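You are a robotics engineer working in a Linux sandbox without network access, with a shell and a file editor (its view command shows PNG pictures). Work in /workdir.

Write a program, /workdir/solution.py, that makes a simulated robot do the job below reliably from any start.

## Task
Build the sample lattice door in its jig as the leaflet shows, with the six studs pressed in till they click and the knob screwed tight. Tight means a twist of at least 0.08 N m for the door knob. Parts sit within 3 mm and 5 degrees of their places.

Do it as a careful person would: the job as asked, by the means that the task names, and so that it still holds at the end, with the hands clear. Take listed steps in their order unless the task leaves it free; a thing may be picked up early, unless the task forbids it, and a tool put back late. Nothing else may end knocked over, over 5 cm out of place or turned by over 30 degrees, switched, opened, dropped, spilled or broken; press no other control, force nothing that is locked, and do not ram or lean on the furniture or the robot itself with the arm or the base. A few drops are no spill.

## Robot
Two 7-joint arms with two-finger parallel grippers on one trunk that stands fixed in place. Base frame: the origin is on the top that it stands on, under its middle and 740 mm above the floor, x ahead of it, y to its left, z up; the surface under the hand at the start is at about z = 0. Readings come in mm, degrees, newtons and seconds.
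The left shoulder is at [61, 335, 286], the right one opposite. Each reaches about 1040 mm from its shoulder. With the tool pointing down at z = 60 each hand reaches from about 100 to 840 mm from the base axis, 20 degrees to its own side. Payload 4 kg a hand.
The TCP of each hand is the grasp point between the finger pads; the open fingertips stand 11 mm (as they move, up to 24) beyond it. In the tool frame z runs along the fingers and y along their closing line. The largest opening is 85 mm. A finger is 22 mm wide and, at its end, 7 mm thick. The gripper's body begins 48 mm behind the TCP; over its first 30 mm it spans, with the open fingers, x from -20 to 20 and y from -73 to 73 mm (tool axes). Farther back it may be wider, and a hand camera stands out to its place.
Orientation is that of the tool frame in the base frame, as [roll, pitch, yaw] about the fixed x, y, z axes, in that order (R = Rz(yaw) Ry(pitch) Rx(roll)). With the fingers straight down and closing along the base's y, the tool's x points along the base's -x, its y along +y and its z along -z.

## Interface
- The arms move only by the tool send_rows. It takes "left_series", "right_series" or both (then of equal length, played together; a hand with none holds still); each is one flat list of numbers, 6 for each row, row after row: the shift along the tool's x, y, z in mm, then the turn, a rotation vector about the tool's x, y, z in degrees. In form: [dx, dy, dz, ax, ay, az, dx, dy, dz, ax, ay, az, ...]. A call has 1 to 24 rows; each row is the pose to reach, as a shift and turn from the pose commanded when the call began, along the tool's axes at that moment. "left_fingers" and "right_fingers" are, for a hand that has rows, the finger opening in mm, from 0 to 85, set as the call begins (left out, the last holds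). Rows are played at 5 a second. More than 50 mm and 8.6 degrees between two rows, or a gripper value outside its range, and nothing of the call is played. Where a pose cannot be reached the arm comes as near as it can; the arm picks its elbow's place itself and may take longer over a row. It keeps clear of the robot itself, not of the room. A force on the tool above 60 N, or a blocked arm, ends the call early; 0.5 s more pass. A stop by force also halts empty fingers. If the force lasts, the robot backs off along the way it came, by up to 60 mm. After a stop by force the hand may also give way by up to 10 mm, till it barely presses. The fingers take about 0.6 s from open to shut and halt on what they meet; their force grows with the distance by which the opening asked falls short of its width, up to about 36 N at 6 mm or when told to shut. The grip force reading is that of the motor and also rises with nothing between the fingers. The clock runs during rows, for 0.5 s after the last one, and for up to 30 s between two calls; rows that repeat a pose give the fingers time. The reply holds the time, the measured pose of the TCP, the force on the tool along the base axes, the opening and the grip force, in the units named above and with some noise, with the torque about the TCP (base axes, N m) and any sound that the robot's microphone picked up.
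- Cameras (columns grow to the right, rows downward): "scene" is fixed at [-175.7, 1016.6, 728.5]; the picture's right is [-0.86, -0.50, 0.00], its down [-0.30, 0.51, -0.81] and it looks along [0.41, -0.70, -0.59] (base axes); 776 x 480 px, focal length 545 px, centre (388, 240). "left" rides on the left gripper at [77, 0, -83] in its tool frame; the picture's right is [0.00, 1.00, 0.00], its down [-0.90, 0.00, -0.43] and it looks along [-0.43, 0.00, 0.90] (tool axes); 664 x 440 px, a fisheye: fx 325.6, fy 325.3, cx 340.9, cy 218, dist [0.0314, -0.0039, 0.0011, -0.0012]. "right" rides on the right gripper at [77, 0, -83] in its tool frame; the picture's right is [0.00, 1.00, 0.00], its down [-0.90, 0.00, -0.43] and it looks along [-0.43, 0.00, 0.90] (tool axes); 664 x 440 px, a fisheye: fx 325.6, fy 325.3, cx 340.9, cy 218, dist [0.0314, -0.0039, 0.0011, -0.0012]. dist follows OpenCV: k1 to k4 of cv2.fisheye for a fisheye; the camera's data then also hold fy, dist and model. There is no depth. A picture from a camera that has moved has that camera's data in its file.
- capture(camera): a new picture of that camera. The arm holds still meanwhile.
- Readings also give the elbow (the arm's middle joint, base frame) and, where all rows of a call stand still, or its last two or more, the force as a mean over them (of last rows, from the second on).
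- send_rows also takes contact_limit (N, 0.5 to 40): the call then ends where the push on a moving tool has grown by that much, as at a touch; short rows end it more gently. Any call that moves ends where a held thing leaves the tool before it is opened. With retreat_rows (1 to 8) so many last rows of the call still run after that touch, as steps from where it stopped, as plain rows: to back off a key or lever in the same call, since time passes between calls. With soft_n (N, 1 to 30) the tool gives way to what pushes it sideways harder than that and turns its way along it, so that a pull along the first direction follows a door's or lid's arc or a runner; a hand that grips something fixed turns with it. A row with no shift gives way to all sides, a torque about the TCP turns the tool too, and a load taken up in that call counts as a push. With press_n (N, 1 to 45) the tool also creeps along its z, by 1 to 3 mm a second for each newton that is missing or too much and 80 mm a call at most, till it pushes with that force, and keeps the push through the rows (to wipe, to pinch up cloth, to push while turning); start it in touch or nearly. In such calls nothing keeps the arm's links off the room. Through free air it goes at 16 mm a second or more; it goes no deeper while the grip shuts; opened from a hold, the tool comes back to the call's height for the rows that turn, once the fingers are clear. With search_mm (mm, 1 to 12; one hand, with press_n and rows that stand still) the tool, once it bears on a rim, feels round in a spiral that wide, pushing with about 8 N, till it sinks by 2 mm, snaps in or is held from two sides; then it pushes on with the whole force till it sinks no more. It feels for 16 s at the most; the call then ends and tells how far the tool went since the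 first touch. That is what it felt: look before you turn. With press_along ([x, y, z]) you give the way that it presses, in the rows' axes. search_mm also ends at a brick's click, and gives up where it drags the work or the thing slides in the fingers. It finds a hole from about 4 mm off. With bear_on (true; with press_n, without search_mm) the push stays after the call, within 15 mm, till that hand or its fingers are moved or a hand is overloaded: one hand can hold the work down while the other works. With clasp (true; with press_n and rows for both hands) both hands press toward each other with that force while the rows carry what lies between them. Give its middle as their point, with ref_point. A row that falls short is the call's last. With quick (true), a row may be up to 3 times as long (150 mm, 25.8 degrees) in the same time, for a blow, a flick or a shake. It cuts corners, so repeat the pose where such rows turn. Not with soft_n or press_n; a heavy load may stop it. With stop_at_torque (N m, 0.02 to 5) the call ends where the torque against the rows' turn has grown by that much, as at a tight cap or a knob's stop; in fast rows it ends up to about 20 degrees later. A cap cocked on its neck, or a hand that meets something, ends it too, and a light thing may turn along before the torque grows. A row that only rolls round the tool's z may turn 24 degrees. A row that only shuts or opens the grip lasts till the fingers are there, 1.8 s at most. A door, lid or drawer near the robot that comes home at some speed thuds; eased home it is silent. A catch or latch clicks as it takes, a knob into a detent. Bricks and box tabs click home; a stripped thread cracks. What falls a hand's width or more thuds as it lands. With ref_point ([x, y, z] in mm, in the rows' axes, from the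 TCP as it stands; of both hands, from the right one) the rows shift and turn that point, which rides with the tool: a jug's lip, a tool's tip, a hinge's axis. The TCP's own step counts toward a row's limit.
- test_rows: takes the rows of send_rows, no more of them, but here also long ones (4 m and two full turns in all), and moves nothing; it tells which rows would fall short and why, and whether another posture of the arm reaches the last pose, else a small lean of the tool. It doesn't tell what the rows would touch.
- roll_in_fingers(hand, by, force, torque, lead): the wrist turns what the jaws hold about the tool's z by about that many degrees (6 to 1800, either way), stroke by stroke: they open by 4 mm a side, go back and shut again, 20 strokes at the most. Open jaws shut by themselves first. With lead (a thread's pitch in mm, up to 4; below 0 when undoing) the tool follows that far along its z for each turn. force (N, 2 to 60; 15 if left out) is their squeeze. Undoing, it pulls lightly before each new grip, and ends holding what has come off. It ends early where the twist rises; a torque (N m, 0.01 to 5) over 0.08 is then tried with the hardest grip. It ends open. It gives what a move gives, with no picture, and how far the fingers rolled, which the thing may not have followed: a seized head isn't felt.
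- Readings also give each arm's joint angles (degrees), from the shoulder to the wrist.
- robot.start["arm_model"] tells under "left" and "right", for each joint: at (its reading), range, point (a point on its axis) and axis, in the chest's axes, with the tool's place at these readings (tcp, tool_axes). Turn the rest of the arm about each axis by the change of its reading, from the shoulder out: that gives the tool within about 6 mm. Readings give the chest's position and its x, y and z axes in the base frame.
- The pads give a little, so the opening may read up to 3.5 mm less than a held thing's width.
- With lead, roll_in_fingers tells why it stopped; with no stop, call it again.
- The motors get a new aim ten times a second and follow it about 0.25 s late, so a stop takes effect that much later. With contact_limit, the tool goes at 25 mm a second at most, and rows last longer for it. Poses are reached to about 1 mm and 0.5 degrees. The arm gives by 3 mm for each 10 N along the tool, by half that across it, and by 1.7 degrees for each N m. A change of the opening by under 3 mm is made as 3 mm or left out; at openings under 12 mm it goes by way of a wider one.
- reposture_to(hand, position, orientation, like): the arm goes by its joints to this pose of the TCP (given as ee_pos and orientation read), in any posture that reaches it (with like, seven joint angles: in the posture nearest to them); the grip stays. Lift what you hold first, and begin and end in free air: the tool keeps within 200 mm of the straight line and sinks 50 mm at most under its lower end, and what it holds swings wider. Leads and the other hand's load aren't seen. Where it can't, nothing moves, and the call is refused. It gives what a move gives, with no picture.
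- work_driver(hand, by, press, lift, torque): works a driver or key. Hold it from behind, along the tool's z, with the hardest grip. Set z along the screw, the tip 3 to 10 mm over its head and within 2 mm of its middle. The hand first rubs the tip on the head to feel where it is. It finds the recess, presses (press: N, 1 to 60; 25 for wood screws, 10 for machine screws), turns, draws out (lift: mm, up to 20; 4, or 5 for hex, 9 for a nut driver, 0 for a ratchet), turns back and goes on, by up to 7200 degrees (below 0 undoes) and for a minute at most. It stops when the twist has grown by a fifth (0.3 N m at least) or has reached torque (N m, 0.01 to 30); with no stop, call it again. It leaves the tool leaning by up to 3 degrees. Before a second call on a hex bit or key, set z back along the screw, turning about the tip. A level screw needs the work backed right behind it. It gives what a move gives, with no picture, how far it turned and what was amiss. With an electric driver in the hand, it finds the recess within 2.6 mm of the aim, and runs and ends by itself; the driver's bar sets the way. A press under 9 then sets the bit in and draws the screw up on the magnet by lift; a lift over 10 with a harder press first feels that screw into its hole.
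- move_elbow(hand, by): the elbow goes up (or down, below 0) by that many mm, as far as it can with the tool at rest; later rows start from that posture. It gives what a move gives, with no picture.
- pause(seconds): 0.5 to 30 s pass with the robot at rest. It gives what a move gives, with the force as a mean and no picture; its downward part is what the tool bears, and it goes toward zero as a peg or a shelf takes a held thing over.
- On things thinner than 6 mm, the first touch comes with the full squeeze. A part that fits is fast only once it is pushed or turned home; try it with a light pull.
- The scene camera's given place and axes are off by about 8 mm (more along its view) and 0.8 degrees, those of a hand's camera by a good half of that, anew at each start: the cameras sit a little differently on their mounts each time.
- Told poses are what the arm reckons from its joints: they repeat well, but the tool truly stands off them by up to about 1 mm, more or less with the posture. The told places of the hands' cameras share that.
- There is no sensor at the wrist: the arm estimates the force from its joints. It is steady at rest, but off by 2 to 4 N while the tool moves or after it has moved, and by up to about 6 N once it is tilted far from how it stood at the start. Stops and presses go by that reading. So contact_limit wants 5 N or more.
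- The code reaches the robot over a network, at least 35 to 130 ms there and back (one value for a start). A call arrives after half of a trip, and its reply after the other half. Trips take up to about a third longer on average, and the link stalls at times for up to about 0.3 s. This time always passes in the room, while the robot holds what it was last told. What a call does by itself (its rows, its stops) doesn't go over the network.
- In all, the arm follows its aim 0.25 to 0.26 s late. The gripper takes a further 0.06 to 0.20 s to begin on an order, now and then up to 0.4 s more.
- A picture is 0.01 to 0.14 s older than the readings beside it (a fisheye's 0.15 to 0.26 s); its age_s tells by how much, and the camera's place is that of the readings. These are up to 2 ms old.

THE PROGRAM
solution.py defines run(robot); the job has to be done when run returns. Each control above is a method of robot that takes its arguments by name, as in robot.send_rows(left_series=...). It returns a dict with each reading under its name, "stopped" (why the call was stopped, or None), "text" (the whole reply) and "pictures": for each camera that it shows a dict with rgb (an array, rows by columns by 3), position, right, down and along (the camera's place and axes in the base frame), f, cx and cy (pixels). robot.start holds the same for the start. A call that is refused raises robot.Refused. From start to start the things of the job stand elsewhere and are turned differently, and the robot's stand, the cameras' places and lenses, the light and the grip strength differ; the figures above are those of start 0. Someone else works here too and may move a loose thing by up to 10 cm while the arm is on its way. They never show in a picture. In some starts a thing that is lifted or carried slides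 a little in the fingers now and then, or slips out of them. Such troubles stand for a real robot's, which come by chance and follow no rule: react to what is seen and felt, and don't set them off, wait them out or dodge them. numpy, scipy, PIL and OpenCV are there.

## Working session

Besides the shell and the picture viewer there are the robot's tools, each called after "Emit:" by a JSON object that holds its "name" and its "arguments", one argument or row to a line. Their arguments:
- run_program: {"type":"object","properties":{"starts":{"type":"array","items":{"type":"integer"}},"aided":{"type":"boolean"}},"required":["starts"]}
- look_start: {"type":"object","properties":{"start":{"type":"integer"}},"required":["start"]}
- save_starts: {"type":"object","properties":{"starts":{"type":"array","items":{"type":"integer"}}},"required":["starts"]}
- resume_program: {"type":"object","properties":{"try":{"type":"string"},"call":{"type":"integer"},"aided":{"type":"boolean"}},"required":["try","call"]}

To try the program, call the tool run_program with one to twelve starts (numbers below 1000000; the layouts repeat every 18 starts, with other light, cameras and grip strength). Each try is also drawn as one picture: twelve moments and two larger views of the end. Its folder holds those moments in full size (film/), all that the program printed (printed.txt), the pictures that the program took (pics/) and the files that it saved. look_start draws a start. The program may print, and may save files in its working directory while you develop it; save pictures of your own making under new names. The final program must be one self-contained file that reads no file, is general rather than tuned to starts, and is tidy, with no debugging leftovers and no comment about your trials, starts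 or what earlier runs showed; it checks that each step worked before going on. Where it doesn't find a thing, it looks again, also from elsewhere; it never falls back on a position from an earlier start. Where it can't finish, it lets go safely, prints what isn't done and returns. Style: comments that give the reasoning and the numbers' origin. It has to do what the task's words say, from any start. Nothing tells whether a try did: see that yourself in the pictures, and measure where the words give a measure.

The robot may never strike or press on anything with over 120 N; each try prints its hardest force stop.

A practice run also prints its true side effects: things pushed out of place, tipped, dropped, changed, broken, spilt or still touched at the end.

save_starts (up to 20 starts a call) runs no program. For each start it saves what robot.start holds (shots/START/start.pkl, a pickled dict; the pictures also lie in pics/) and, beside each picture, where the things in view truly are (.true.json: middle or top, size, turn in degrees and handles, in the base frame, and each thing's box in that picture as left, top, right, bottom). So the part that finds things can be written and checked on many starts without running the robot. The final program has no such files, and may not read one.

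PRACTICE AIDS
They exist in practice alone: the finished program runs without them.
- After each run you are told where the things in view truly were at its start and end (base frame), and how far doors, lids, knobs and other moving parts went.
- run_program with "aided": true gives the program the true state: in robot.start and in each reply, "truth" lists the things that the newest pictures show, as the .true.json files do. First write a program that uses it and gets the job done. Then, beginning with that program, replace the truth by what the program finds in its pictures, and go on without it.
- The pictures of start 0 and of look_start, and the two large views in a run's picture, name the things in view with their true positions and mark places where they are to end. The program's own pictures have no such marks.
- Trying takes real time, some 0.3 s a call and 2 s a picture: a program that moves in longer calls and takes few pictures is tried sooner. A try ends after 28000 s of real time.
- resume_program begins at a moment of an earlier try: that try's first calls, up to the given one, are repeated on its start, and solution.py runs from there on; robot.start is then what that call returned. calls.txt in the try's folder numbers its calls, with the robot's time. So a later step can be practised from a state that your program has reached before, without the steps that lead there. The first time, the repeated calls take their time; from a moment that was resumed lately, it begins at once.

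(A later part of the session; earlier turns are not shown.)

View /workdir/pics/p.png

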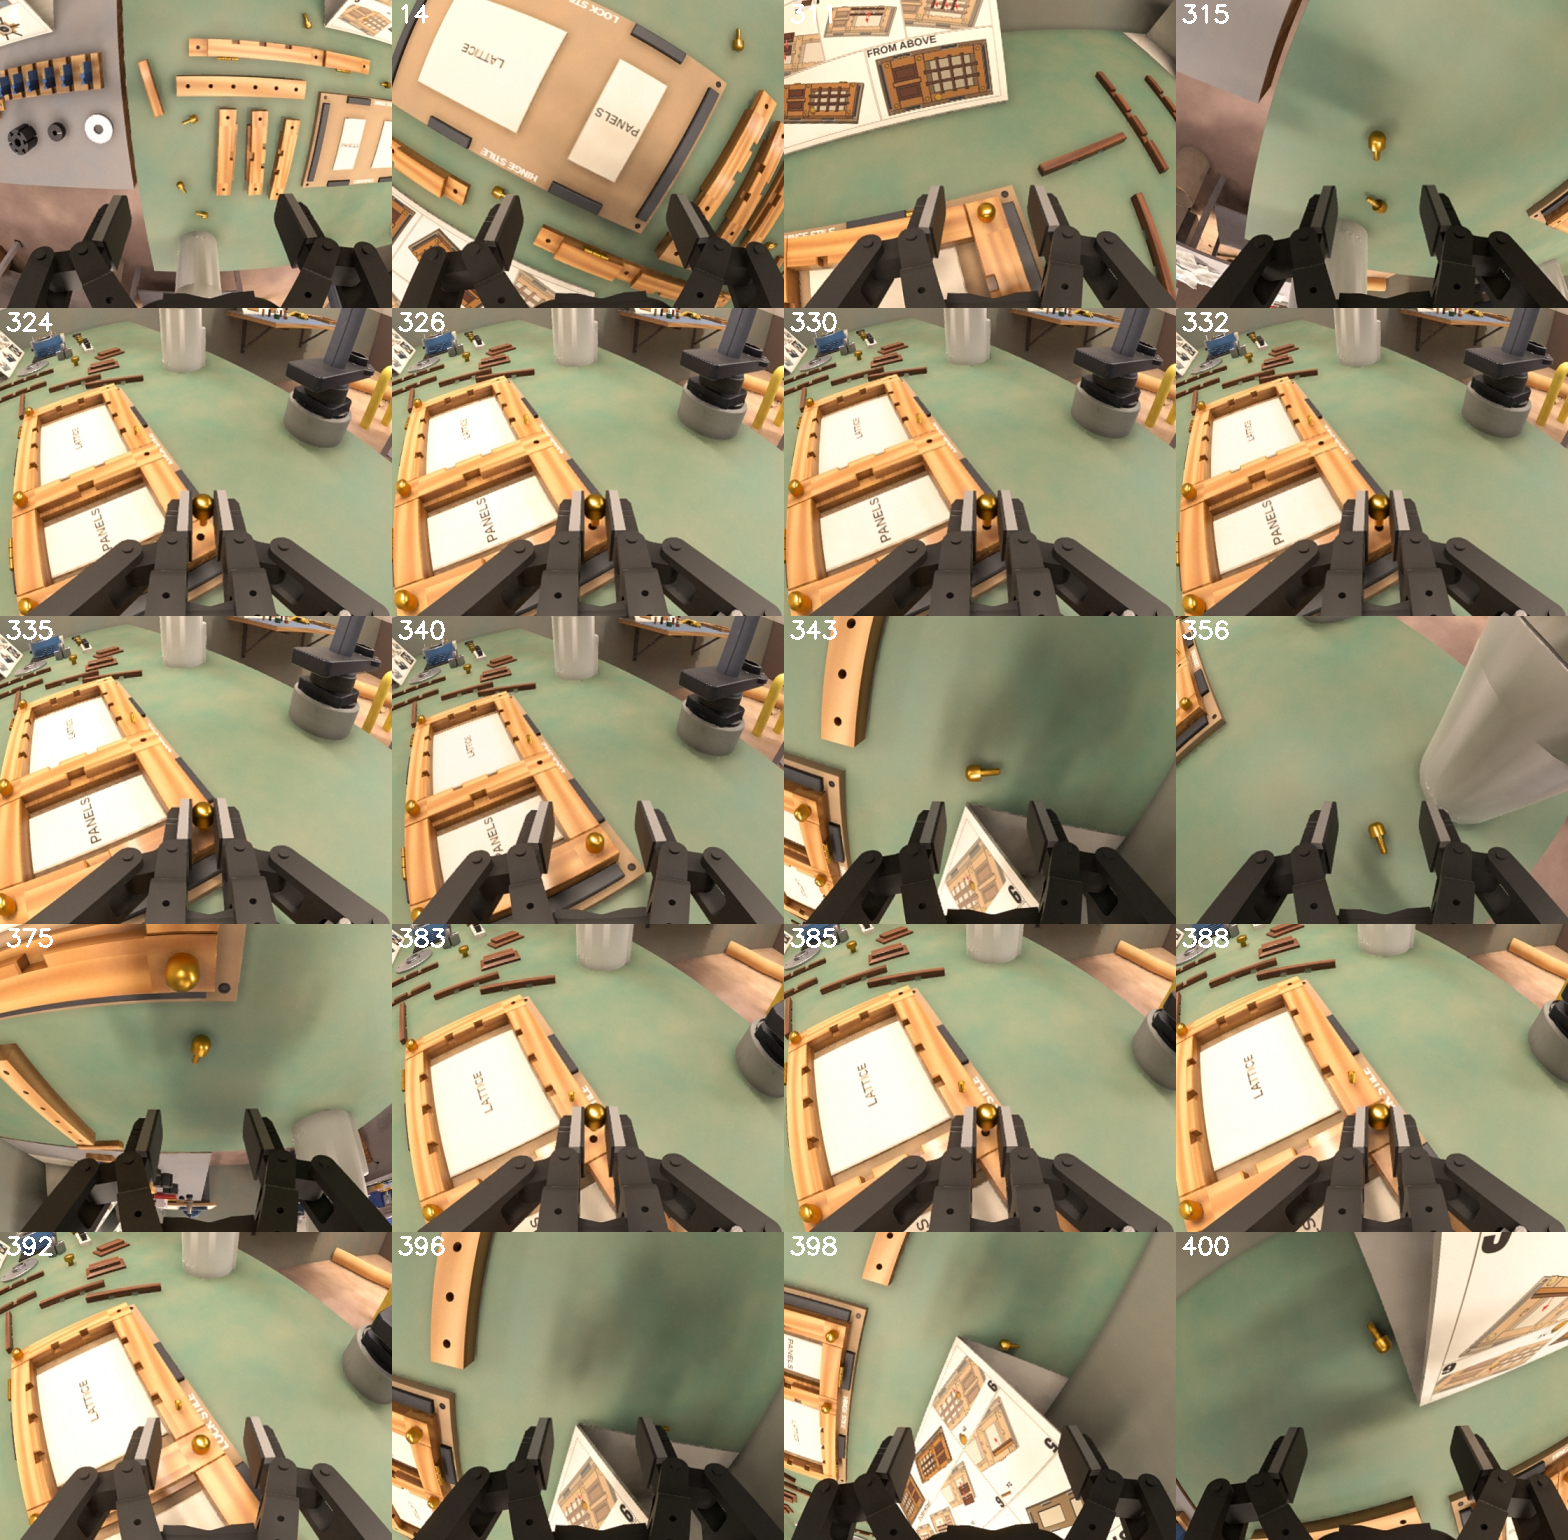

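```bash
cd /workdir; cat src/h_planning.py; cat src/g_bench.py
```

```text
# ---------------------------------------------------------------------------
# Choosing an arm, a grasp and a way
# ---------------------------------------------------------------------------

CARRY = 55.0  # a carried thing's underside: the pressed studs' heads are the highest things, at 44 mm
STAND_OFF, SPARE = 70.0, 16.0  # in a hand-over: how far back a hand waits, and how much wider than the part it opens

# Per kind: its width where it is taken, the fingertips' height above its underside, and the places along it
# where the pads bear on plain wood.  The tips keep above the jig's fences (stiles), the ledges (rails) and
# the frame (panels).
HOLDS = {"hinge stile": (28, 8, (0, 25, -15, 45, 65)), "lock stile": (28, 8, (0, 25, -15, 45, 65, -85)),
         "kick rail": (28, 12, (0, 20, -20, 38, -38, 65, -65)), "lock rail": (28, 12, (0, 20, -20, 38, -38, 65, -65)),
         "head rail": (28, 12, (0, 20, -20, 38, -38, 65, -65)),
         "muntin": (16, 3, (0, 14, -14, 28, -28, 42, -42)), "panel": (29.6, 10, (0, 18, -18)),
         "long bar": (10, 2.5, (0, 21, -21, 43, -43, 66, -66, 86, -86)),
         "short bar": (10, 2.5, (0, 41, -41, 58, -58)), "knob": (24, 15, (0,))}


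class Grasp:
    """The tool's pose in a thing's frame, with the lower corner of the fingertips at the given height.

    With a roll the hand comes down leaning sideways (`taking`); the closing pads then square the thing up.
    frame: the one that the other measures are given in, for a thing that lies on a slant.
    """

    def __init__(self, width, tips, x=0.0, y=0.0, turn=0.0, pitch=0.0, cost=0.0, roll=0.0, frame=at()):
        self.width, self.cost, self.up = width, cost + abs(pitch) / 2 + 2.5 * abs(roll), frame[:3, 2]
        tip = frame @ flat(x, y, turn, tips + 11 * abs(math.sin(math.radians(pitch))))
        self.pose, self.taking = (tip @ rx(lean) @ DOWN @ ry(pitch) @ at(z=-fingertip(width)) for lean in (0, roll))

    def covers(self, along, within=9, height=7):
        """Whether this point of a lying thing's axis comes to lie between the pads, that near to their middle."""
        x, _, z = apply(inverse(self.taking), (along, 0, height))
        return abs(x) < within and z < fingertip(self.width) - 1.5


def stud_grasp(way, shift, turn, pitch=0.0, roll=0.0, higher=0.0):
    """A lying stud held by its "head", "shank" or "ends", that far off the pads' middle; None if that can't hold."""
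    skew = abs((turn + 45) % 90 - 45)
    # The head is so nearly a ball that it may be taken well askew.
    width, middle, cost = {"head": (13.6 + skew / 16, 4, 0), "shank": (5.6, -14, 50), "ends": (27, -2.1, 30)}[way]
    x, y, _ = apply(flat(middle, 0, turn), (shift, 0, 0))
    tips = 1.3 + higher + (width / 2 + 10) * abs(math.sin(math.radians(roll)))
    grasp = Grasp(width, tips, x, y, turn, pitch, cost + skew + abs(shift) + 8 * higher, roll)
    holds = {"head": grasp.covers(4), "shank": grasp.covers(-7), "ends": grasp.covers(11) and grasp.covers(-15, 12.5)}[way]
    clear = hand_solids(round(width + 6)).along(grasp.taking).gap(solids(SHAPES["stud"].boxes)) > 0.8
    return grasp if holds and clear else None


@functools.lru_cache(None)
def odd_stud_grasps():
    """Many more holds, spread at random, for a stud that lies close to a wall or at the end of the reach."""
    random, grasps = np.random.default_rng(0), []
    for count in range(3000):
        skew, pitch, roll, shift = random.uniform(-1, 1, 4) * (1, 50, 10, 1) * (1, *random.integers(0, 2, 2), 1)
        turn = 180 * random.integers(2)
        grasps.append(stud_grasp("head", 12 * shift, turn + 44 * skew, pitch, roll))
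        if count % 2:
            grasps += [stud_grasp("ends", 10 * shift, turn + 90 + 28 * skew, pitch / 2),
                       stud_grasp("shank", 2 * shift, turn + 8 * skew, pitch / 4)]
        if count % 6 == 0:  # for one in a groove beside the jig's pads, which are 4 mm high
            grasps += [stud_grasp("ends", 10 * shift, turn + 90 + 20 * skew, higher=4),
                       stud_grasp("head", 10 * shift, turn + 44 * skew, higher=4)]
    return [grasp for grasp in grasps if grasp]


def lying_knob_grasps():
    """Across the head or from end to end, and as high up as the pads still reach below the widest part."""
    grasps = []
    for turn, skew, shift, tips, pitch in itertools.product(range(0, 360, 90), (0, 18, -18), (0, 4, -4, 8, -8), (3, 7, 10.5),
                                                            (0, 15, -15, 30, -30, 45, -45)):
        width, middle, height, cost = (30, -4.4, 11, 15) if turn % 180 else (24 + abs(skew) / 10, 0.6, 14, 0)
        x, y, _ = apply(flat(middle, 0, turn + skew), (shift, 0, 0))
        grasp = Grasp(width, tips, x, y, turn + skew, pitch, cost + abs(skew) + abs(shift) + tips)
        grasps += [grasp] * bool(grasp.covers(middle, 8.5, height - 2))
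    return grasps


def rolled_grasps(kind, roll):
    """Holds on a wooden part that has rolled over, square to those of its faces that stand nearly upright."""
    grasps = []
    for face, x in itertools.product((90, 180, -90), HOLDS[kind][2]):
        slant, boxes = abs((roll - face + 180) % 360 - 180), boxes_round(rx(face), SHAPES[kind].boxes)
        sections = [boxes[(boxes[:, 0, 0] < x + half) & (boxes[:, 0, 1] > x - half), 1:] for half in (3, 13)]
        middle, whole = ((section.min((0, 2)), section.max((0, 2))) for section in sections)
        # Only where the part is the same all along the pads, with no pin or shoulder between them.
        if slant < 55 and np.allclose(middle, whole):
            (left, bottom), (right, top) = whole
            grasps += [Grasp(round(right - left, 1), bottom + part * (top - bottom), x, (left + right) / 2, turn, pitch,
                             abs(x) / 3 + 40 * part + slant / 2, frame=shape_of(kind, roll).axis @ rx(-face))
                       for part in (0.25, 0.45, 0.6) for turn in (0, 180) for pitch in (0, 20, -20, 40, -40)]
    return grasps


@functools.lru_cache(None)
def grasps_for(kind, roll, to_fit):
    """to_fit: the thing goes straight into the door, and not just to a handier spot on the bench."""
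    # A lying stud or knob is taken leaning toward its head, so that the camera is on top once it hangs
    # upright.  The pads cover the head's straight part and leave 8 mm or more of the shank free.
    if kind == "stud" and to_fit:
        return [Grasp(13.6, 1.3, x, pitch=-lean, cost=lean / 2) for x, lean in ((5.4, 18), (2.0, 30), (-0.3, 45))]
    if kind == "knob" and roll == 90:
        return [Grasp(24, 2, -3, pitch=-lean) for lean in (10, 20, 32, 45)] if to_fit else lying_knob_grasps()
    if kind == "stud":
        return list(filter(None, (stud_grasp("head", shift, turn, pitch) for shift in (0, -6, 6, -10, 10)
                                  for turn in (0, 180) for pitch in (0, 20, -20, 40, -40, 55, -55))))
    if roll and kind != "knob":
        return rolled_grasps(kind, roll)
    width, tips, places = (12, 21, (0,)) if roll else HOLDS[kind]  # a knob that stands on its head is taken by its stem
    turns = range(0, 360, 30) if kind == "knob" else (0, 180)
    leans = [(pitch, 0) for pitch in (0, 10, -10, 20, -20, 32, -32, 45, -45)] + [(0, 10), (0, -10)] * (width > 25)
    grasps = [Grasp(width, tips, x, 0, turn, pitch, abs(x) / 3, lean) for x in places for turn in turns for pitch, lean in leans]
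    if kind == "panel" and not to_fit:
        grasps += [Grasp(63.6, 8, 0, 0, turn + 90, pitch, 10, lean) for turn in turns for pitch, lean in leans]
    return grasps


class Plan:
    def __init__(self, arm, thing, grasp, opening, goal):
        self.arm, self.thing, self.grasp, self.opening, self.goal = arm, thing, grasp, opening, goal
        self.pick, self.place = thing.pose @ grasp.taking, goal @ grasp.pose
        self.near_pick = at(*thing.pose[:3, :3] @ grasp.up * 22) @ self.pick
        self.over_pick = raised(self.pick, max(25, CARRY - thing.corners[:, 2].min()))
        self.over_place = raised(self.place, max(0, CARRY - thing.moved(goal).corners[:, 2].min()))
        self.as_picked = self.in_hand = inverse(grasp.pose)
        self.carried = hand_solids(grasp.width) + solids(thing.shape.boxes, self.in_hand, 2)
        self.wide = max(50, opening)  # the fingers open wide for a look between them
        self.approach = self.seat = None


class Planner(Bench):
    def __init__(self, robot):
        super().__init__(robot)
        self.setbacks = collections.Counter()  # how often an arm has failed with a grasp
        self.ways = {}  # the approaches that have been worked out since anything last moved

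    def strain(self, arm, pose, opening, obstacles, least, up=np.array([0, 0, 1])):
        """What it costs to come down to this pose: more near a thing or a joint's limit; None if it can't be done."""
        ease = min(arm.ease(pose), arm.ease(raised(pose, 50)))
        if ease < 2.5:
            return None
        hand = hand_solids(opening).along([pose, at(*25 * up) @ pose, raised(pose, 55)])
        gap = hand.gap(obstacles, 4)
        if gap < least or hand.gap(BENCH, 2) < 0.5:
            return None
        return 4 * (4 - gap) + max(0, 12 - ease)

    def options(self, thing, goals, grasps):
        """The plans whose two ends are in reach and clear, the easiest first."""
        things = solids_of(other for other in self.things if other is not thing)
        options = []
        for arm in self.arms:
            obstacles = arm.fixtures + arm.column + things
            for grasp in grasps:
                pick = thing.pose @ grasp.taking
                # 6 mm on either side of the thing, or 3 mm where its neighbours leave no more.
                for spare in (12, 6):
                    picking = self.strain(arm, pick, grasp.width + spare, obstacles, 1, thing.pose[:3, :3] @ grasp.up)
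                    if picking is not None:
                        break
                else:
                    continue
                way = step_between(arm.pose, pick)
                picking += (grasp.cost + 2 * (12 - spare) + length(way[:3]) / 60 + length(way[3:]) / 25
                            + 12 * (not self.other(arm).parked) + 20 * self.setbacks[arm, grasp])
                for goal in goals:
                    placing = self.strain(arm, goal @ grasp.pose, grasp.width + 4, obstacles, 0.1)
                    if placing is not None:
                        turning = length(step_between(pick, goal @ grasp.pose)[3:]) / 12
                        options.append((picking + placing / 2 + turning, Plan(arm, thing, grasp, grasp.width + spare, goal)))
        return sorted(options, key=lambda option: option[0])

    def ways_to(self, plan, from_here):
        """The approaches after which the arm also gets down to the thing."""
        arm = plan.arm
        key = arm, plan.pick.tobytes(), from_here
        if key not in self.ways:
            self.ways[key] = [approach for approach in self.approaches(arm, plan.over_pick, plan.wide, from_here)
                              if arm.follow(approach[2], rows_between(plan.over_pick, plan.pick))]
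        return self.ways[key]

    def passable(self, plan, from_here):
        """Whether the arm gets there, down and up, over to the goal and down again, all within its joints' ranges."""
        arm = plan.arm
        obstacles = self.obstacles(arm, plan.thing)
        for plan.approach in self.ways_to(plan, from_here):
            over = arm.route(plan.approach[2], plan.over_pick, plan.over_place, plan.carried, obstacles)
            down = over and arm.follow(over[1], rows_between(plan.over_place, plan.place))
            if down and arm.links(down[-1]).gap(obstacles) > 0:
                return True
        return False

    def first_passable(self, options, tries=16, from_here=True):
        within_reach = (plan for _, plan in options[:6 * tries] if self.ways_to(plan, from_here))
        return next((plan for plan in itertools.islice(within_reach, tries) if self.passable(plan, from_here)), None)

    def free_spots(self, thing, near):
        """Poses on the bench where the thing would lie 30 mm clear of all else, nearest first; then those with 14 mm."""
        others = solids_of(other for other in self.things if other is not thing)
        others += MAST + self.room + self.arms[0].column + self.arms[1].column
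        spots = apply(self.jig.pose, grid_of(np.arange(-480, 541, 60), np.arange(-280, 301, 20), (0,)))
        tight = []
        for spot, yaw in itertools.product(sorted(spots, key=lambda spot: length(spot - near)), range(0, 360, 45)):
            pose = flat(*spot[:2], yaw_of(self.jig.pose) + yaw)
            x, y, _ = apply(inverse(self.jig.pose) @ pose, thing.moved(at()).corners).T
            gap = solids(thing.shape.boxes, pose).gap(others, 31) if x.min() > -515 and y.min() > -350 else 0
            if gap > 30:
                yield pose
            elif gap > 14:
                tight.append(pose)
        yield from tight

    def takers(self, thing):
        """The grasps with which some arm can lift the thing from where it lies, the best first."""
        options = self.options(thing, [thing.pose], grasps_for(thing.kind, thing.roll, False))
        if thing.kind == "stud" and (len(options) < 12 or options[0][0] > 50):
            options = sorted(options + self.options(thing, [thing.pose], odd_stud_grasps()), key=lambda option: option[0])
        return list(dict.fromkeys(plan.grasp for _, plan in options))[:30]

    def plan_by_way_of_bench(self, thing, goals):
        """A plan that lays the thing down where some arm can take it as the door needs it."""
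        takers = self.takers(thing)
        spots = self.free_spots(thing, (thing.place + goals[0][:3, 3]) / 2)
        self.loose.remove(thing)
        try:
            # The nearest few dozen spots and headings first, the easiest of them foremost; then farther ones.
            for _ in range(12 * bool(takers)):
                stops = []
                for spot in itertools.islice(spots, 48):
                    onward = self.options(thing.moved(spot), goals, grasps_for(thing.kind, thing.roll, True)[:44])
                    there = onward and self.options(thing, [spot], takers)
                    if there:
                        stops.append((there[0][0] + 2 * onward[0][0], there, onward))
                for _, there, onward in sorted(stops, key=lambda stop: stop[0])[:8]:
                    plan = self.first_passable(onward, 3, False) and self.first_passable(there, 4)
                    if plan:
                        return plan
        finally:
            self.loose.append(thing)
        return None

    def plan_to_lay_down(self, plan, goals=()):
        """A plan that takes the held thing to a free spot; with goals, to one from which it can go on to them.  Or None."""
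        arm, thing = plan.arm, plan.thing
        fixed, obstacles = arm.fixtures + arm.column + solids_of(self.things), self.obstacles(arm)
        plans = (Plan(arm, thing, plan.grasp, plan.opening, spot) for spot in self.free_spots(thing, arm.pose[:3, 3])
< truncated lines 249-390 >
...self, arm):
        """Get out of a posture that has joints at their ends: straight up, then by the joints to a plain one."""
        arm.move(raised(arm.aim, max(20, 190 - arm.pose[2, 3])), 20)
        postures = [np.r_[first, arm.rest[1:6], np.clip(arm.joints[6], -110, 110)] for first in range(-120, 121, 15)]
        for joints in sorted(postures, key=lambda joints: length(arm.chain(joints)[0][:3, 3] - arm.pose[:3, 3])):
            way = hand_solids(85).along(rows_between(arm.pose, arm.chain(joints)[0]))
            if (way + arm.body(joints)).gap(self.obstacles(arm)) > 0:
                return arm.take_posture(joints)

    def approaches(self, arm, goal, opening, from_here=True, more=Solids()):
        """Clear ways for the empty hand: from where it is, then anew from rest.  Each is (rest, rows, last posture)."""
        hand, obstacles = hand_solids(max(arm.opening, opening)), self.obstacles(arm) + more
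        route = from_here and arm.route(arm.joints, arm.aim, goal, hand, obstacles)
        if route:
            yield None, *route
        # The twist at the outset decides how much of the turning the elbow takes off the last joint.
        rests = [np.r_[arm.rest[:6], last] for last in (-130, -65, 0, 65, 130)]
        rests.sort(key=lambda joints: -math.cos(math.radians(arm.polar(goal)[5] - arm.polar(arm.chain(joints)[0])[5])))
        for rest in rests[:1] + [rest for rest in rests[1:] if rest[6] % 130 == 0]:
            route = arm.route(rest, arm.chain(rest)[0], goal, hand, obstacles)
            if route:
                yield rest, *route
                return

    def go(self, arm, approach, opening):
        rest, rows, _ = approach
        self.park(self.other(arm))
        if rest is not None:
            self.park(arm)
            arm.take_posture(rest)
        arm.parked = False
        arm.glide(rows, opening=opening)

    def travel(self, arm, goal, opening):
        """Take the empty hand to this pose by a way that is clear; False if there is none."""
        approach = next(self.approaches(arm, goal, opening), None)
        if approach:
            self.go(arm, approach, opening)
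        return bool(approach)

    def look(self, target, distance, arms=None, twists=range(-135, 136, 45), slants=(0, 22, 42)):
        """A picture of the target from about that far, as steeply as an arm can take it; None if none can."""
        options = []
        for arm, slant, twist in itertools.product(arms or self.arms, slants, twists):
            heading = math.degrees(math.atan2(*(target - arm.shoulder)[1::-1])) + twist
            for side in range(0, 360, 45) if slant else (0,):
                sight = at(*target) @ rz(side) @ ry(slant) @ rz(heading - side) @ DOWN @ at(z=-distance)
                pose = sight @ inverse(SIGHT)
                if arm.ease(pose) > 8:
                    way = step_between(arm.pose, pose)
                    cost = 2 * slant + length(way[:3]) / 20 + length(way[3:]) / 6 + 30 * (not self.other(arm).parked)
                    options.append((cost, arm, pose, rod(sight[:3, 3], target + unit(sight[:3, 3] - target) * 40, 5)))
        tries = 0
        for _, arm, pose, line in sorted(options, key=lambda option: option[0]):
            fixed = BENCH + arm.fixtures + arm.column
            if tries < 6 and line.gap(fixed) > 0 and hand_solids(85).along(pose).gap(fixed + solids_of(self.things, 8)) > 0:
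                tries += 1
                if self.travel(arm, pose, 85):
                    return arm.picture()
        return None

    # --- The first look round

    def find_jig(self):
        """Each arm looks down on the bench before its own shoulder, then to either side of that."""
        pictures = []
        for bearing in (0, 40, -30):
            waiting = self.arms * 2  # one hand may have to make way for the other first
            while waiting:
                arm = waiting.pop(0)
                route = arm.route(arm.joints, arm.aim, arm.from_polar((bearing, 340, 290, 0, 0, 0)),
                                  hand_solids(85), MAST + self.other(arm).body(self.other(arm).joints))
                if route:
                    waiting = [entry for entry in waiting if entry is not arm]
                    arm.glide(route[0])
                    pictures.append(arm.picture())
            view = TopView(pictures, at(300), 1000, 5)
            for _, pose in view.proposals(JIG_FAMILY, 3, lambda pose: True):
                picture = best_pictures(pictures, Thing("jig", pose), 1)[0]
                seen = max((jig_as_seen(picture, pose @ rz(turn)) for turn in (0, 180)),
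                           key=lambda seen: agreement([picture], seen, ())[0])
                if agreement([picture], seen, ())[0] > SURE:
                    self.jig = Thing("jig", flat(*seen.place[:2], yaw_of(seen.pose)), ON_BENCH)
                    # Till it has been seen, the leaflet is taken to stand as near as it ever could.
                    self.furnish(self.jig.pose @ at(y=170) @ LEAFLET_ON_STAND)
                    return
        raise Mishap("the jig is not to be seen")

    def calibrate(self, arm, pictures):
        """Seen with the hand turned three ways, the jig tells how the camera truly sits on the hand."""
        for twist, along in ((-100, -70), (0, 0), (100, 70)):
            target = apply(self.door, (along * arm.outward, 0, 0))
            picture = self.look(target, 220, [arm], (twist,)) or self.look(target, 320, [arm], (twist,))
            if picture:
                seen = jig_as_seen(picture, self.jig.pose)
                picture.slack.pose = (inverse(picture.told) @ self.jig.pose @ inverse(seen.pose) @ picture.pose
                                      @ inverse(arm.mount.pose))
                pictures.append(picture)
                trace("calibration view", agreement([picture], self.jig, ())[0])  # DBG
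        self.adjust(pictures, [self.jig])

    def adjust(self, pictures, things):
        """Fit things, cameras and the arms' slack to all these pictures at once."""
        free = things + [arm.mount for arm in self.arms] + [picture.slack for picture in pictures]
        refine(pictures, things, free, self.things)
        self.jig.pose = flat(*self.jig.place[:2], yaw_of(self.jig.pose), self.jig.place[2])
        trace("mounts", *(step_between(at(), arm.mount.pose) for arm in self.arms), self.jig.place)  # DBG

    def survey_spots(self):
        """Spots whose pictures overlap and cover the bench between the two neighbouring kits."""
        return [apply(self.jig.pose, (x, y, 0)) for i, x in enumerate((-440, -150, 150, 440))
                for y in (-170, 130)[::1 if i % 2 else -1]]

    def first_survey(self):
        if not self.jig:
            self.find_jig()
        close, wide = [], []
        for arm in self.arms:
            self.calibrate(arm, close)
            spots = [spot for spot in self.survey_spots() if arm.outward * spot[1] > 0]
            wide += [self.look(spot, 310, [arm]) or self.look(spot, 310) for spot in spots[::-arm.outward]]
        pictures = close + [picture for picture in wide if picture]
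        leaflet = fit_leaflet(pictures, self.take_stock(pictures).leaflet_foot())
        self.furnish(leaflet)
        self.leaflet = leaflet  # DBG
        self.adjust(pictures, [self.jig] + [thing for thing in self.loose if isinstance(thing.shape, Blocks)])
        self.seek(FAMILIES, self.jig.place, pictures)
        self.surveyed = True

    # --- Keeping track of the loose things

    def missing(self, family):
        known = sum(thing.kind in family.kinds for thing in self.loose + self.fitted)
        return sum(STOCK[kind] for kind in family.kinds) - known

    def within_job(self, pose):
        x, y, _ = apply(inverse(self.jig.pose), pose[:3, 3])
        return -550 < x < 640 and -420 < y < 400

    def has_room(self, thing):
        if isinstance(thing.shape, Turned):
            return solids([(-3.5, 3.5) * 3], at(*head_of(thing))).gap(solids_of(self.things)) > 0
        return solids_of([thing], -3).gap(solids_of(self.loose + self.fitted)) > 0

    def adopt(self, thing, quality):
        """Enter a thing among the loose ones, if it is clearly seen and its place is not taken."""
        if quality <= SURE or not self.has_room(thing):
            return False
        trace("found", thing.kind, thing.place, round(yaw_of(thing.pose), 1), round(quality, 2), thing.roll)  # DBG
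        self.loose.append(thing)
        if self.lost and self.lost.kind == thing.kind:
            thing.handled = self.lost.handled
        if self.lost and self.missing(FAMILY_OF[self.lost.kind]) <= 0:
            self.lost = None
        return True

    def take_stock(self, pictures):
        """Forget the things at whose places these pictures show bare bench, and look for those that are missing."""
        view = TopView(pictures, self.jig.pose, 720, 2)
        for thing in list(self.loose):
            inside = view.under(thing.pose, np.subtract(FAMILY_OF[thing.kind].outline, 3))
            if thing.place[2] < 3 and (view.covered[inside] < 0.3).mean() > 0.4:
                trace("gone", thing.kind, thing.place)  # DBG
                self.loose.remove(thing)
        for thing in self.things:
            view.erase(thing)
        for family in FAMILIES:
            if self.missing(family) > 0:
                fallen = self.lost and self.lost.handled and self.lost.kind in family.kinds
                kinds, rolls = ([self.lost.kind], self.lost.rolls) if fallen else (family.kinds, (0,))
                fits = [(score, *identify(pictures, family, pose, self.things, kinds, rolls)[:2])
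                        for score, pose in view.proposals(family, self.missing(family) + 2, self.within_job)]
                for _, thing, quality in sorted(fits, key=lambda fit: -fit[0] / 2 - fit[2]):
                    if self.missing(family) > 0 and self.adopt(thing, quality):
                        view.erase(thing)
        return view

    def seek(self, families, near, pictures=()):
        """Look at each stretch of bench that these pictures show badly, nearest first, till nothing is missing."""
        spots = apply(self.jig.pose, grid_of(np.arange(-500, 600, 60), np.arange(-350, 380, 60), (6,)))
        hidden = self.room + MAST + solids_of([self.jig]) + self.arms[0].column + self.arms[1].column
        spots = [spot for spot in spots if solids([(-1, 1) * 3], at(*spot)).gap(hidden, 1) > 0]
        spots, pictures, counted = np.array(sorted(spots, key=lambda spot: length(spot - near))), list(pictures), 0
        while any(self.missing(family) > 0 for family in families):
            for picture in pictures[counted:]:
                spots = spots[picture.shows(picture.project(spots)) * sharpness(picture, spots) < 0.65]
            if not len(spots):
                break
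            picture, spots, counted = self.look(spots[0], 290), spots[1:], len(pictures)
            if picture:
                pictures.append(picture)
                self.take_stock(pictures)

    def align(self, picture, *hiding):
        """Correct the camera's place by the jig and the door, so that things are measured against the door."""
        picture.slack.expect(at(), (1.5, 1.5, 1.5, 0.3, 0.3, 0.3))
        door = [self.jig] + [thing for thing in self.fitted if isinstance(thing.shape, Blocks)]
        refine([picture], door, [picture.slack], self.things + list(hiding), (6, 4, 3, 2, 2))
        trace("aligned", step_between(at(), picture.slack.pose).round(2).tolist())  # DBG

    def two_looks(self, target, distance):
        """Pictures from straight above and from the side, which together also tell heights."""
        pictures = [self.look(target, distance), self.look(target, distance, slants=(30, 42))]
        return [picture for picture in pictures if picture]

    def fallen_fit(self, pictures, lost, radius):
        """The pose within the radius, lying on any face, in which the lost thing agrees best with the pictures."""
        family, others = FAMILY_OF[lost.kind], [thing for thing in self.things if thing is not lost]
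        best = lost, 0.0
        for roll in lost.rolls:
            fits = [identify(pictures, family, pose, others, [lost.kind], [roll])[0] for picture in pictures
                    for pose in likely_places(picture, Thing(lost.kind, lost.pose, roll=roll), others, radius, 4)]
            # Twice round, for the fit in another roll may end at the limit of its leeway.
            for count in (3, 1):
                # The leaflet's foot has the edges of a long part, but nothing can lie within it.
                fits = [fit for fit in fits if solids_of([fit]).gap(self.room) > -12]
                fits = sorted(fits, key=lambda fit: -agreement(pictures, fit, others)[1])[:count]
                fits = [identify(pictures, family, fit.pose, others, [lost.kind], lost.rolls)[0] for fit in fits]
            best = max([best] + [(fit, agreement(pictures, fit, others)[0]) for fit in fits], key=lambda entry: entry[1])
            if best[1] > SURE + 0.15:
                break
        return best

    def tumbled_fit(self, pictures, level, radius):
        """The best of a level fit of the lost stud or knob and of those at any tilt, with its agreement."""
        def merit(fit):
            # A fit with more freedom always agrees a little better than one that is held to the bench.
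            return agreement(pictures, fit, self.things)[1] + 8 * (fit is level and level.place[2] < 3)

        fits = [tumbled(pictures, level.kind, spot, self.things) for spot in brass_spots(pictures, self.lost, self.things, radius)]
        trace("tumbled", [(*fit.place.round(), round(fit.pose[2, 0], 2), round(merit(fit)), self.has_room(fit)) for fit in fits + [level]])  # DBG
        best = max(filter(self.has_room, [level] + [fit for fit in fits if merit(fit) > 6]), key=merit, default=level)
        if best.place[2] > 3:
            best.expect(best.pose, TUMBLED)
        return best, agreement(pictures, best, self.things)[0]

    def find_lost(self):
        """A fallen thing may lie on the bench, the jig, the door or other parts."""
        lost = self.lost
        # The arm goes on for up to 60 mm before it stops, and round things roll on.
        for radius in (80, 200):
            pictures = self.two_looks(lost.place * (1, 1, 0), 140 + radius)
            thing, quality = self.fallen_fit(pictures, lost, radius)
            if isinstance(lost.shape, Turned) and (quality < SURE + 0.25 or thing.place[2] > 3):
                thing, quality = self.tumbled_fit(pictures, thing, radius)
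            # So many poses were tried that a wrong one may well agree a little, though hardly along many edges.
            if self.adopt(thing, quality - 0.08 + max(0, agreement(pictures, thing, self.things)[1]) / 600):
                self.lost = None
                return
        self.seek([FAMILY_OF[lost.kind]], lost.place, pictures)
```

```bash
cd /workdir; sed -n 1,85p src/g_bench.py; cat src/e_solids.py; sed -n 245,310p src/h_planning.py; grep -n "LEAFLET" src/*.py
```

```text
# ---------------------------------------------------------------------------
# What is known of the bench, and getting about on it
# ---------------------------------------------------------------------------

STOCK = {"hinge stile": 1, "lock stile": 1, "kick rail": 1, "lock rail": 1, "head rail": 1, "stud": 6, "muntin": 1,
         "panel": 2, "long bar": 2, "short bar": 3, "knob": 1, "rack": 1}
SIGHT = at(77, 0, -83) @ ry(-13)  # the line of sight midway between the picture's top and the fingers
SURE = 0.42  # agreement with the pictures: a thing that is there has 0.5 to 0.8, a wrong pose about 0.25


def jig_as_seen(picture, near):
    """Where the jig seems to be to a camera whose own place is still off, most of all along its view."""
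    fits = []
    for nearer in (0, 8, -8, 16, -16, 24, -24):
        seen = Thing("jig", at(*picture.pose[:3, 2] * -nearer) @ near, (10, 10, 10, 1, 1, 2))
        search([picture], seen, (), (18, 18, 3, 0, 0, 3))
        refine([picture], [seen], [seen], (), (6, 4, 3, 2, 2))
        fits.append((agreement([picture], seen, ())[0], seen))
        if fits[-1][0] > 0.68:
            break
    return max(fits, key=lambda fit: fit[0])[1]


class Bench:
    def __init__(self, robot):
        self.robot = robot
        self.arms = [Arm(robot, name) for name in HANDS]
        self.jig, self.room, self.surveyed = None, Solids(), False
        self.loose, self.fitted = [], []
        self.held = None  # the plan whose thing is in the fingers
        self.lost = None  # a thing that has fallen and is not found yet, at the pose where it was last held

    @property
    def things(self):
        return [self.jig] + self.fitted + self.loose if self.jig else []

    @property
    def door(self):
        return raised(self.jig.pose, BOARD_TOP)

    def other(self, arm):
        return self.arms[arm is self.arms[0]]

    # --- Getting about

    def furnish(self, leaflet):
        """Note what stands round the jig, and give each arm a rest out to its own side, with the elbow up."""
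        self.room = fixtures(self.jig.pose, leaflet)
        for arm in self.arms:
            postures = [np.array([-bearing, 18, 0, 97, 0, 65, 0], float) for bearing in (70, 45, 20, 0, -20)]
            arm.rest = max(postures, key=lambda joints: arm.body(joints).gap(self.room, 15))
        for arm in self.arms:
            # But for a hand-over only one arm is away from its rest, so the other one is a fixture like any.
            arm.fixtures = MAST + self.room + self.other(arm).column + self.other(arm).body(self.other(arm).rest)

    def holder(self):
        return self.held and self.held.arm

    def obstacles(self, arm, without=None):
        """All that the arm keeps clear of in transit, but for its own column."""
        obstacles = BENCH + arm.fixtures + solids_of([thing for thing in self.things if thing is not without], 7)
        other = self.other(arm)
        return obstacles + other.present() + self.held.carried.along(other.pose) if other is self.holder() else obstacles

    def park(self, arm):
        if not arm.parked and arm is not self.holder():
            rest = np.r_[arm.rest[:6], np.clip(arm.joints[6], -110, 110)]
            for _ in range(3):
                route = arm.way_to(arm.chain(rest)[0], hand_solids(arm.opening), self.obstacles(arm) + self.other(arm).present())
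                if route:
                    arm.glide(route[0])
                    arm.take_posture(rest)
                    arm.parked = True
                    return
                self.unwind(arm)
            raise Mishap(f"the {arm.name} arm finds no way to its rest")

    def unwind(self, arm):
        """Get out of a posture that has joints at their ends: straight up, then by the joints to a plain one."""
        arm.move(raised(arm.aim, max(20, 190 - arm.pose[2, 3])), 20)
        postures = [np.r_[first, arm.rest[1:6], np.clip(arm.joints[6], -110, 110)] for first in range(-120, 121, 15)]
        for joints in sorted(postures, key=lambda joints: length(arm.chain(joints)[0][:3, 3] - arm.pose[:3, 3])):
            way = hand_solids(85).along(rows_between(arm.pose, arm.chain(joints)[0]))


# ---------------------------------------------------------------------------
# Keeping clear of things
# ---------------------------------------------------------------------------

class Solids:
    """Oriented boxes: their middles' poses and their half sizes."""

    def __init__(self, poses=(), halves=()):
        self.poses, self.halves = np.reshape(poses, (-1, 4, 4)), np.reshape(halves, (-1, 3))

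    def __add__(self, other):
        return Solids(np.concatenate([self.poses, other.poses]), np.concatenate([self.halves, other.halves]))

    def along(self, poses):
        """A copy at each of the poses."""
        poses = np.reshape(poses, (-1, 1, 4, 4))
        return Solids(poses @ self.poses, np.tile(self.halves, (len(poses), 1)))

    def extents(self):
        return (np.abs(self.poses[:, :3, :3]) @ self.halves[..., None])[..., 0]

    def gaps(self, other, enough=6.0):
        """For each of the other's boxes its distance by separating axes; below 0 where they overlap."""
        middles, theirs = self.poses[:, :3, 3], other.poses[:, :3, 3]
        low, high = (middles - self.extents).min(0, initial=np.inf), (middles + self.extents).max(0, initial=-np.inf)
        near = np.flatnonzero(((theirs + other.extents + enough > low) & (theirs - other.extents - enough < high)).all(1))
        i, j = np.nonzero((np.abs(middles[:, None] - theirs[near])
                           < self.extents[:, None] + other.extents[near] + enough).all(2))
        j = near[j]
        a, b = self.poses[i, :3, :3], other.poses[j, :3, :3]
        rows_a, rows_b = a.transpose(0, 2, 1), b.transpose(0, 2, 1)
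        crossed = np.cross(rows_a[:, :, None], rows_b[:, None]).reshape(-1, 9, 3)
        axes = unit(np.concatenate([rows_a, rows_b, crossed], 1))
        along = (np.abs(axes @ (middles[i] - theirs[j])[..., None]) - np.abs(axes @ a) @ self.halves[i, :, None]
                 - np.abs(axes @ b) @ other.halves[j, :, None])[..., 0]
        gaps = np.full(len(theirs), float(enough))
        np.minimum.at(gaps, j, np.where(length(axes) > 0.5, along, -np.inf).max(1, initial=-np.inf))
        return gaps

    def gap(self, other, enough=6.0):
        return self.gaps(other, enough).min(initial=enough)

    def tops(self, points):
        """The height of the highest box over each of the points; 0 where there is only the bench."""
        tops = np.zeros(points.shape[:-1])
        for pose, half, extent in zip(self.poses, self.halves, self.extents):
            within = (np.abs((points[..., :2] - pose[:2, 3]) @ pose[:2, :3]) < half).all(-1)
            tops[within] = np.maximum(tops[within], pose[2, 3] + extent[2])
        return tops


def solids(boxes, pose=at(), margin=0.0):
    boxes = as_boxes(boxes)
    return Solids([pose @ at(*middle) for middle in boxes.mean(2)], np.diff(boxes)[..., 0] / 2 + margin)


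def solids_of(things, margin=0.0):
    return sum((solids(thing.shape.boxes, thing.pose, margin) for thing in things), Solids())


def rod(start, end, radius):
    """An eight-sided prism round a cylinder, made of four boxes."""
    axis = unit(end - start)
    pose = at(*(start + end) / 2)
    pose[:3, 2], pose[:3, 0] = axis, unit(np.cross(axis, (0.6, 0.8, 0.01)))
    pose[:3, 1] = np.cross(axis, pose[:3, 0])
    return Solids([pose @ rz(45 * k) for k in range(4)], [(radius, 0.42 * radius, length(end - start) / 2)] * 4)


@functools.lru_cache(None)
def hand_solids(opening):
    """The hand in the tool frame: fingers, a block on its back, the camera, the camera's module, the wrist."""
    fingers = finger_boxes(opening)
    return (solids(fingers[[0, 1, 6, 7]]) + solids(fingers[[2, 3, 4, 8, 9, 10]], margin=2)
            + solids([(-56, 100, -18, 18, -120, -78), (0, 82, -46, 46, -160, -136)], margin=4)
            + rod(np.array([0, 0, -70]), np.array([0, 0, -170]), 42)
            + rod(np.array([0, 0, -170]), np.array([0, 0, -350]), 52))


def fixtures(jig, leaflet):
    """What stands round the jig, as measured from it with the cameras, with some room to spare."""
    sheet = (0, 60, -8, 297)
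    walls = [(-2000, 2000, 415, 900, 0, 2000), (1220, 1700, -2000, 2000, 0, 2000)]
    neighbours = [(556, 680, 60, 180, 0, 15), (608, 665, -28, 28, 0, 45), (582, 740, -100, -68, 0, 25),
                  (690, 1100, -170, 200, 0, 100), (-1100, -580, -100, 200, 0, 35), (-1100, -680, -100, 200, 0, 100)]
    their_leaflets = [(605, 1200, *sheet), (-1200, -595, *sheet)]
    return (solids([(-210, 210, *sheet)], leaflet, 6) + solids(walls, jig, 12) + solids(neighbours, jig, 6)
            + solids(their_leaflets, jig @ at(y=205) @ LEAFLET_ON_STAND, 10))


BENCH = solids([(-2000, 2000, -2000, 2000, -100, 0)])
# The camera mast between the arms: its foot with a bracket, and the pole that leans back from it.
MAST = solids([(-130, 46, -46, 46, 0, 70), (-130, 70, -30, 30, 70, 140), (-300, 25, -25, 25, 140, 1200)], margin=12)
        """A plan that takes the held thing to a free spot; with goals, to one from which it can go on to them.  Or None."""
        arm, thing = plan.arm, plan.thing
        fixed, obstacles = arm.fixtures + arm.column + solids_of(self.things), self.obstacles(arm)
        plans = (Plan(arm, thing, plan.grasp, plan.opening, spot) for spot in self.free_spots(thing, arm.pose[:3, 3])
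                 if self.strain(arm, spot @ plan.grasp.pose, plan.grasp.width + 8, fixed, 1) is not None
                 and (not goals or self.options(thing.moved(spot), goals, grasps_for(thing.kind, 0, True)[:44])))
        for aside in itertools.islice(plans, 60):
            route = arm.route(arm.joints, arm.aim, aside.over_place, aside.carried, obstacles)
            if route and arm.follow(route[1], rows_between(aside.over_place, aside.place)):
                return aside
        return None

    def meetings(self, plan, grasp):
        """Poses between the arms for the held part's upright frame, with both hands at ease; the easiest first."""
        arms, options = (plan.arm, self.other(plan.arm)), []
        # Neither hand is to point upward.  Lying level, a hand needs 130 mm to pass over the door.
        spots = grid_of((300, 380, 460, 540), (-120, 0, 120), (130, 190, 280))
        for roll, yaw in itertools.product(range(0, 360, 15), range(0, 360, 30)):
            turn = rz(yaw) @ rx(roll)
            tools = turn @ inverse(plan.thing.shape.axis) @ plan.grasp.pose, turn @ grasp.pose
            for spot in spots if max(tool[2, 2] for tool in tools) < 0.1 else ():
                ease = min(arm.ease(at(*spot) @ tool @ at(z=-away)) for arm, tool in zip(arms, tools) for away in (0, STAND_OFF))
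                if ease > 12:
                    turning = length(step_between(plan.arm.pose, tools[0])[3:])
                    options.append((spot[2] / 5 + max(0, 35 - ease) + turning / 8, at(*spot) @ turn))
        return [pose for _, pose in sorted(options, key=lambda option: option[0])]

    def plan_to_hand_over(self, plan):
        """A plan that holds the part up for the other hand, and that hand's plan to take it by its true sides; or None."""
        giver, taker, thing = plan.arm, self.other(plan.arm), plan.thing
        obstacles, back = self.obstacles(giver), inverse(thing.shape.axis)
        fixed = BENCH + MAST + self.room + giver.column + taker.column + solids_of(self.things, 7)

        def sweep(grasp):
            return hand_solids(grasp.width + SPARE).along([grasp.pose @ at(z=-away) for away in (0, 30, STAND_OFF)])

        giving = sweep(plan.grasp).along(back)
        grasps = (grasp for grasp in sorted(grasps_for(thing.kind, 0, True), key=lambda grasp: grasp.cost)
                  if giving.gap(sweep(grasp)) > 5)
        for grasp in itertools.islice(grasps, 12):
            both = giving + sweep(grasp) + solids(SHAPES[thing.kind].boxes)
            clear = [pose for pose in self.meetings(plan, grasp) if both.along(pose).gap(fixed) > 5]
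            # The easiest few are much alike, and may all fail for the same reason.
            for pose in clear[:12:3] + clear[12::1 + len(clear) // 12]:
                holding = Plan(giver, thing, plan.grasp, plan.opening, pose @ back)
                taking = Plan(taker, Thing(thing.kind, pose), grasp, grasp.width + SPARE, pose)
                route, waiting = giver.route(giver.joints, giver.aim, holding.place, plan.carried, obstacles), taking.pick @ at(z=-STAND_OFF)
                there = route and giver.links(route[1]) + plan.carried.along(holding.place)
                approach = route and next(self.approaches(taker, waiting, taking.opening, False, there), None)
                if approach and taker.follow(approach[2], rows_between(waiting, taking.pick)):
                    return holding, taking
        return None

    def way_out(self, thing):
        """A shift along the bench that takes a hemmed-in part to where the fingers fit beside it, or None."""
        others = solids_of(other for other in self.things if other is not thing) + self.room + MAST
        body, start = solids(thing.shape.boxes), thing.pose
        allowed = np.minimum(0, body.along(start).gaps(others, 1) - 1)
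        for distance, bearing in itertools.product((15, 30, 50), range(0, 360, 45)):
            shift = at(*apply(rz(yaw_of(start) + bearing), (distance, 0, 0)))
            if (body.along(rows_between(start, shift @ start, 5)).gaps(others, 1) >= allowed).all():
                thing.pose = shift @ start
                takers, thing.pose = self.takers(thing), start
                if len(takers) > 3:
                    return shift
        return None
src/d_finding.py:36:LEAFLET_ON_STAND = at(z=6) @ rx(-30)
src/d_finding.py:137:    leaflet = Thing("leaflet", foot @ LEAFLET_ON_STAND, (15, 4, 3, 0.2, 0.6, 1))
src/e_solids.py:91:            + solids(their_leaflets, jig @ at(y=205) @ LEAFLET_ON_STAND, 10))
src/g_bench.py:164:                    self.furnish(self.jig.pose @ at(y=170) @ LEAFLET_ON_STAND)
```

```bash
cd /workdir; cat dev/dry.sh; ls dev; cat dev/dry.py | head -220; nproc
```

```text
#!/bin/bash
# dry.sh starts... : two at a time, 150 s each at most
cd /workdir/dev; python3 -c "import lib"; printf '%s\n' "$@" | xargs -P2 -I{} sh -c 'timeout 280 python3 t11.py {} 2>&1 | tail -1 | grep . || echo {} TIMEOUT'
all.pk
base0.py
base1.py
build.py
dbg.py
dry.sh
ed.py
ex1.py
ex2.py
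ex3.py
ex4.py
ex5.py
fake.py
jig.pk
jig2.pk
kin0.py
lg.sh
lib.py
m1.py
m2.py
m3.py
meas.py
mon.sh
mv.sh
plot.py
r_survey.py
r_x5.py
r_x6.py
s_drop.py
s_knob.py
s_pit.py
s_roll.py
st.py
t1.py
t10.py
t11.py
t11b.py
t12.py
t13.py
t14.py
t15.py
t16.py
t17.py
t18.py
t19.py
t2.py
t20.py
t21.py
t22.py
t23.py
t24.py
t25.py
t26.py
t27.py
t28.py
t29.py
t3.py
t30.py
t31.py
t32.py
t33.py
t34.py
t4.py
t40.py
t41.py
t42.py
t43.py
t44.py
t45.py
t46.py
t47.py
t5.py
t50.py
t51.py
t52.py
t53.py
t54.py
t55.py
t56.py
t57.py
t58.py
t59.py
t6.py
t60.py
t61.py
t62.py
t63.py
t64.py
t65.py
t66.py
t7.py
t8.py
t9.py
vis0.py
x1.py
x2.py
x3.py
x4.py
xb.py
2cat: dev/dry.py: No such file or directory
```

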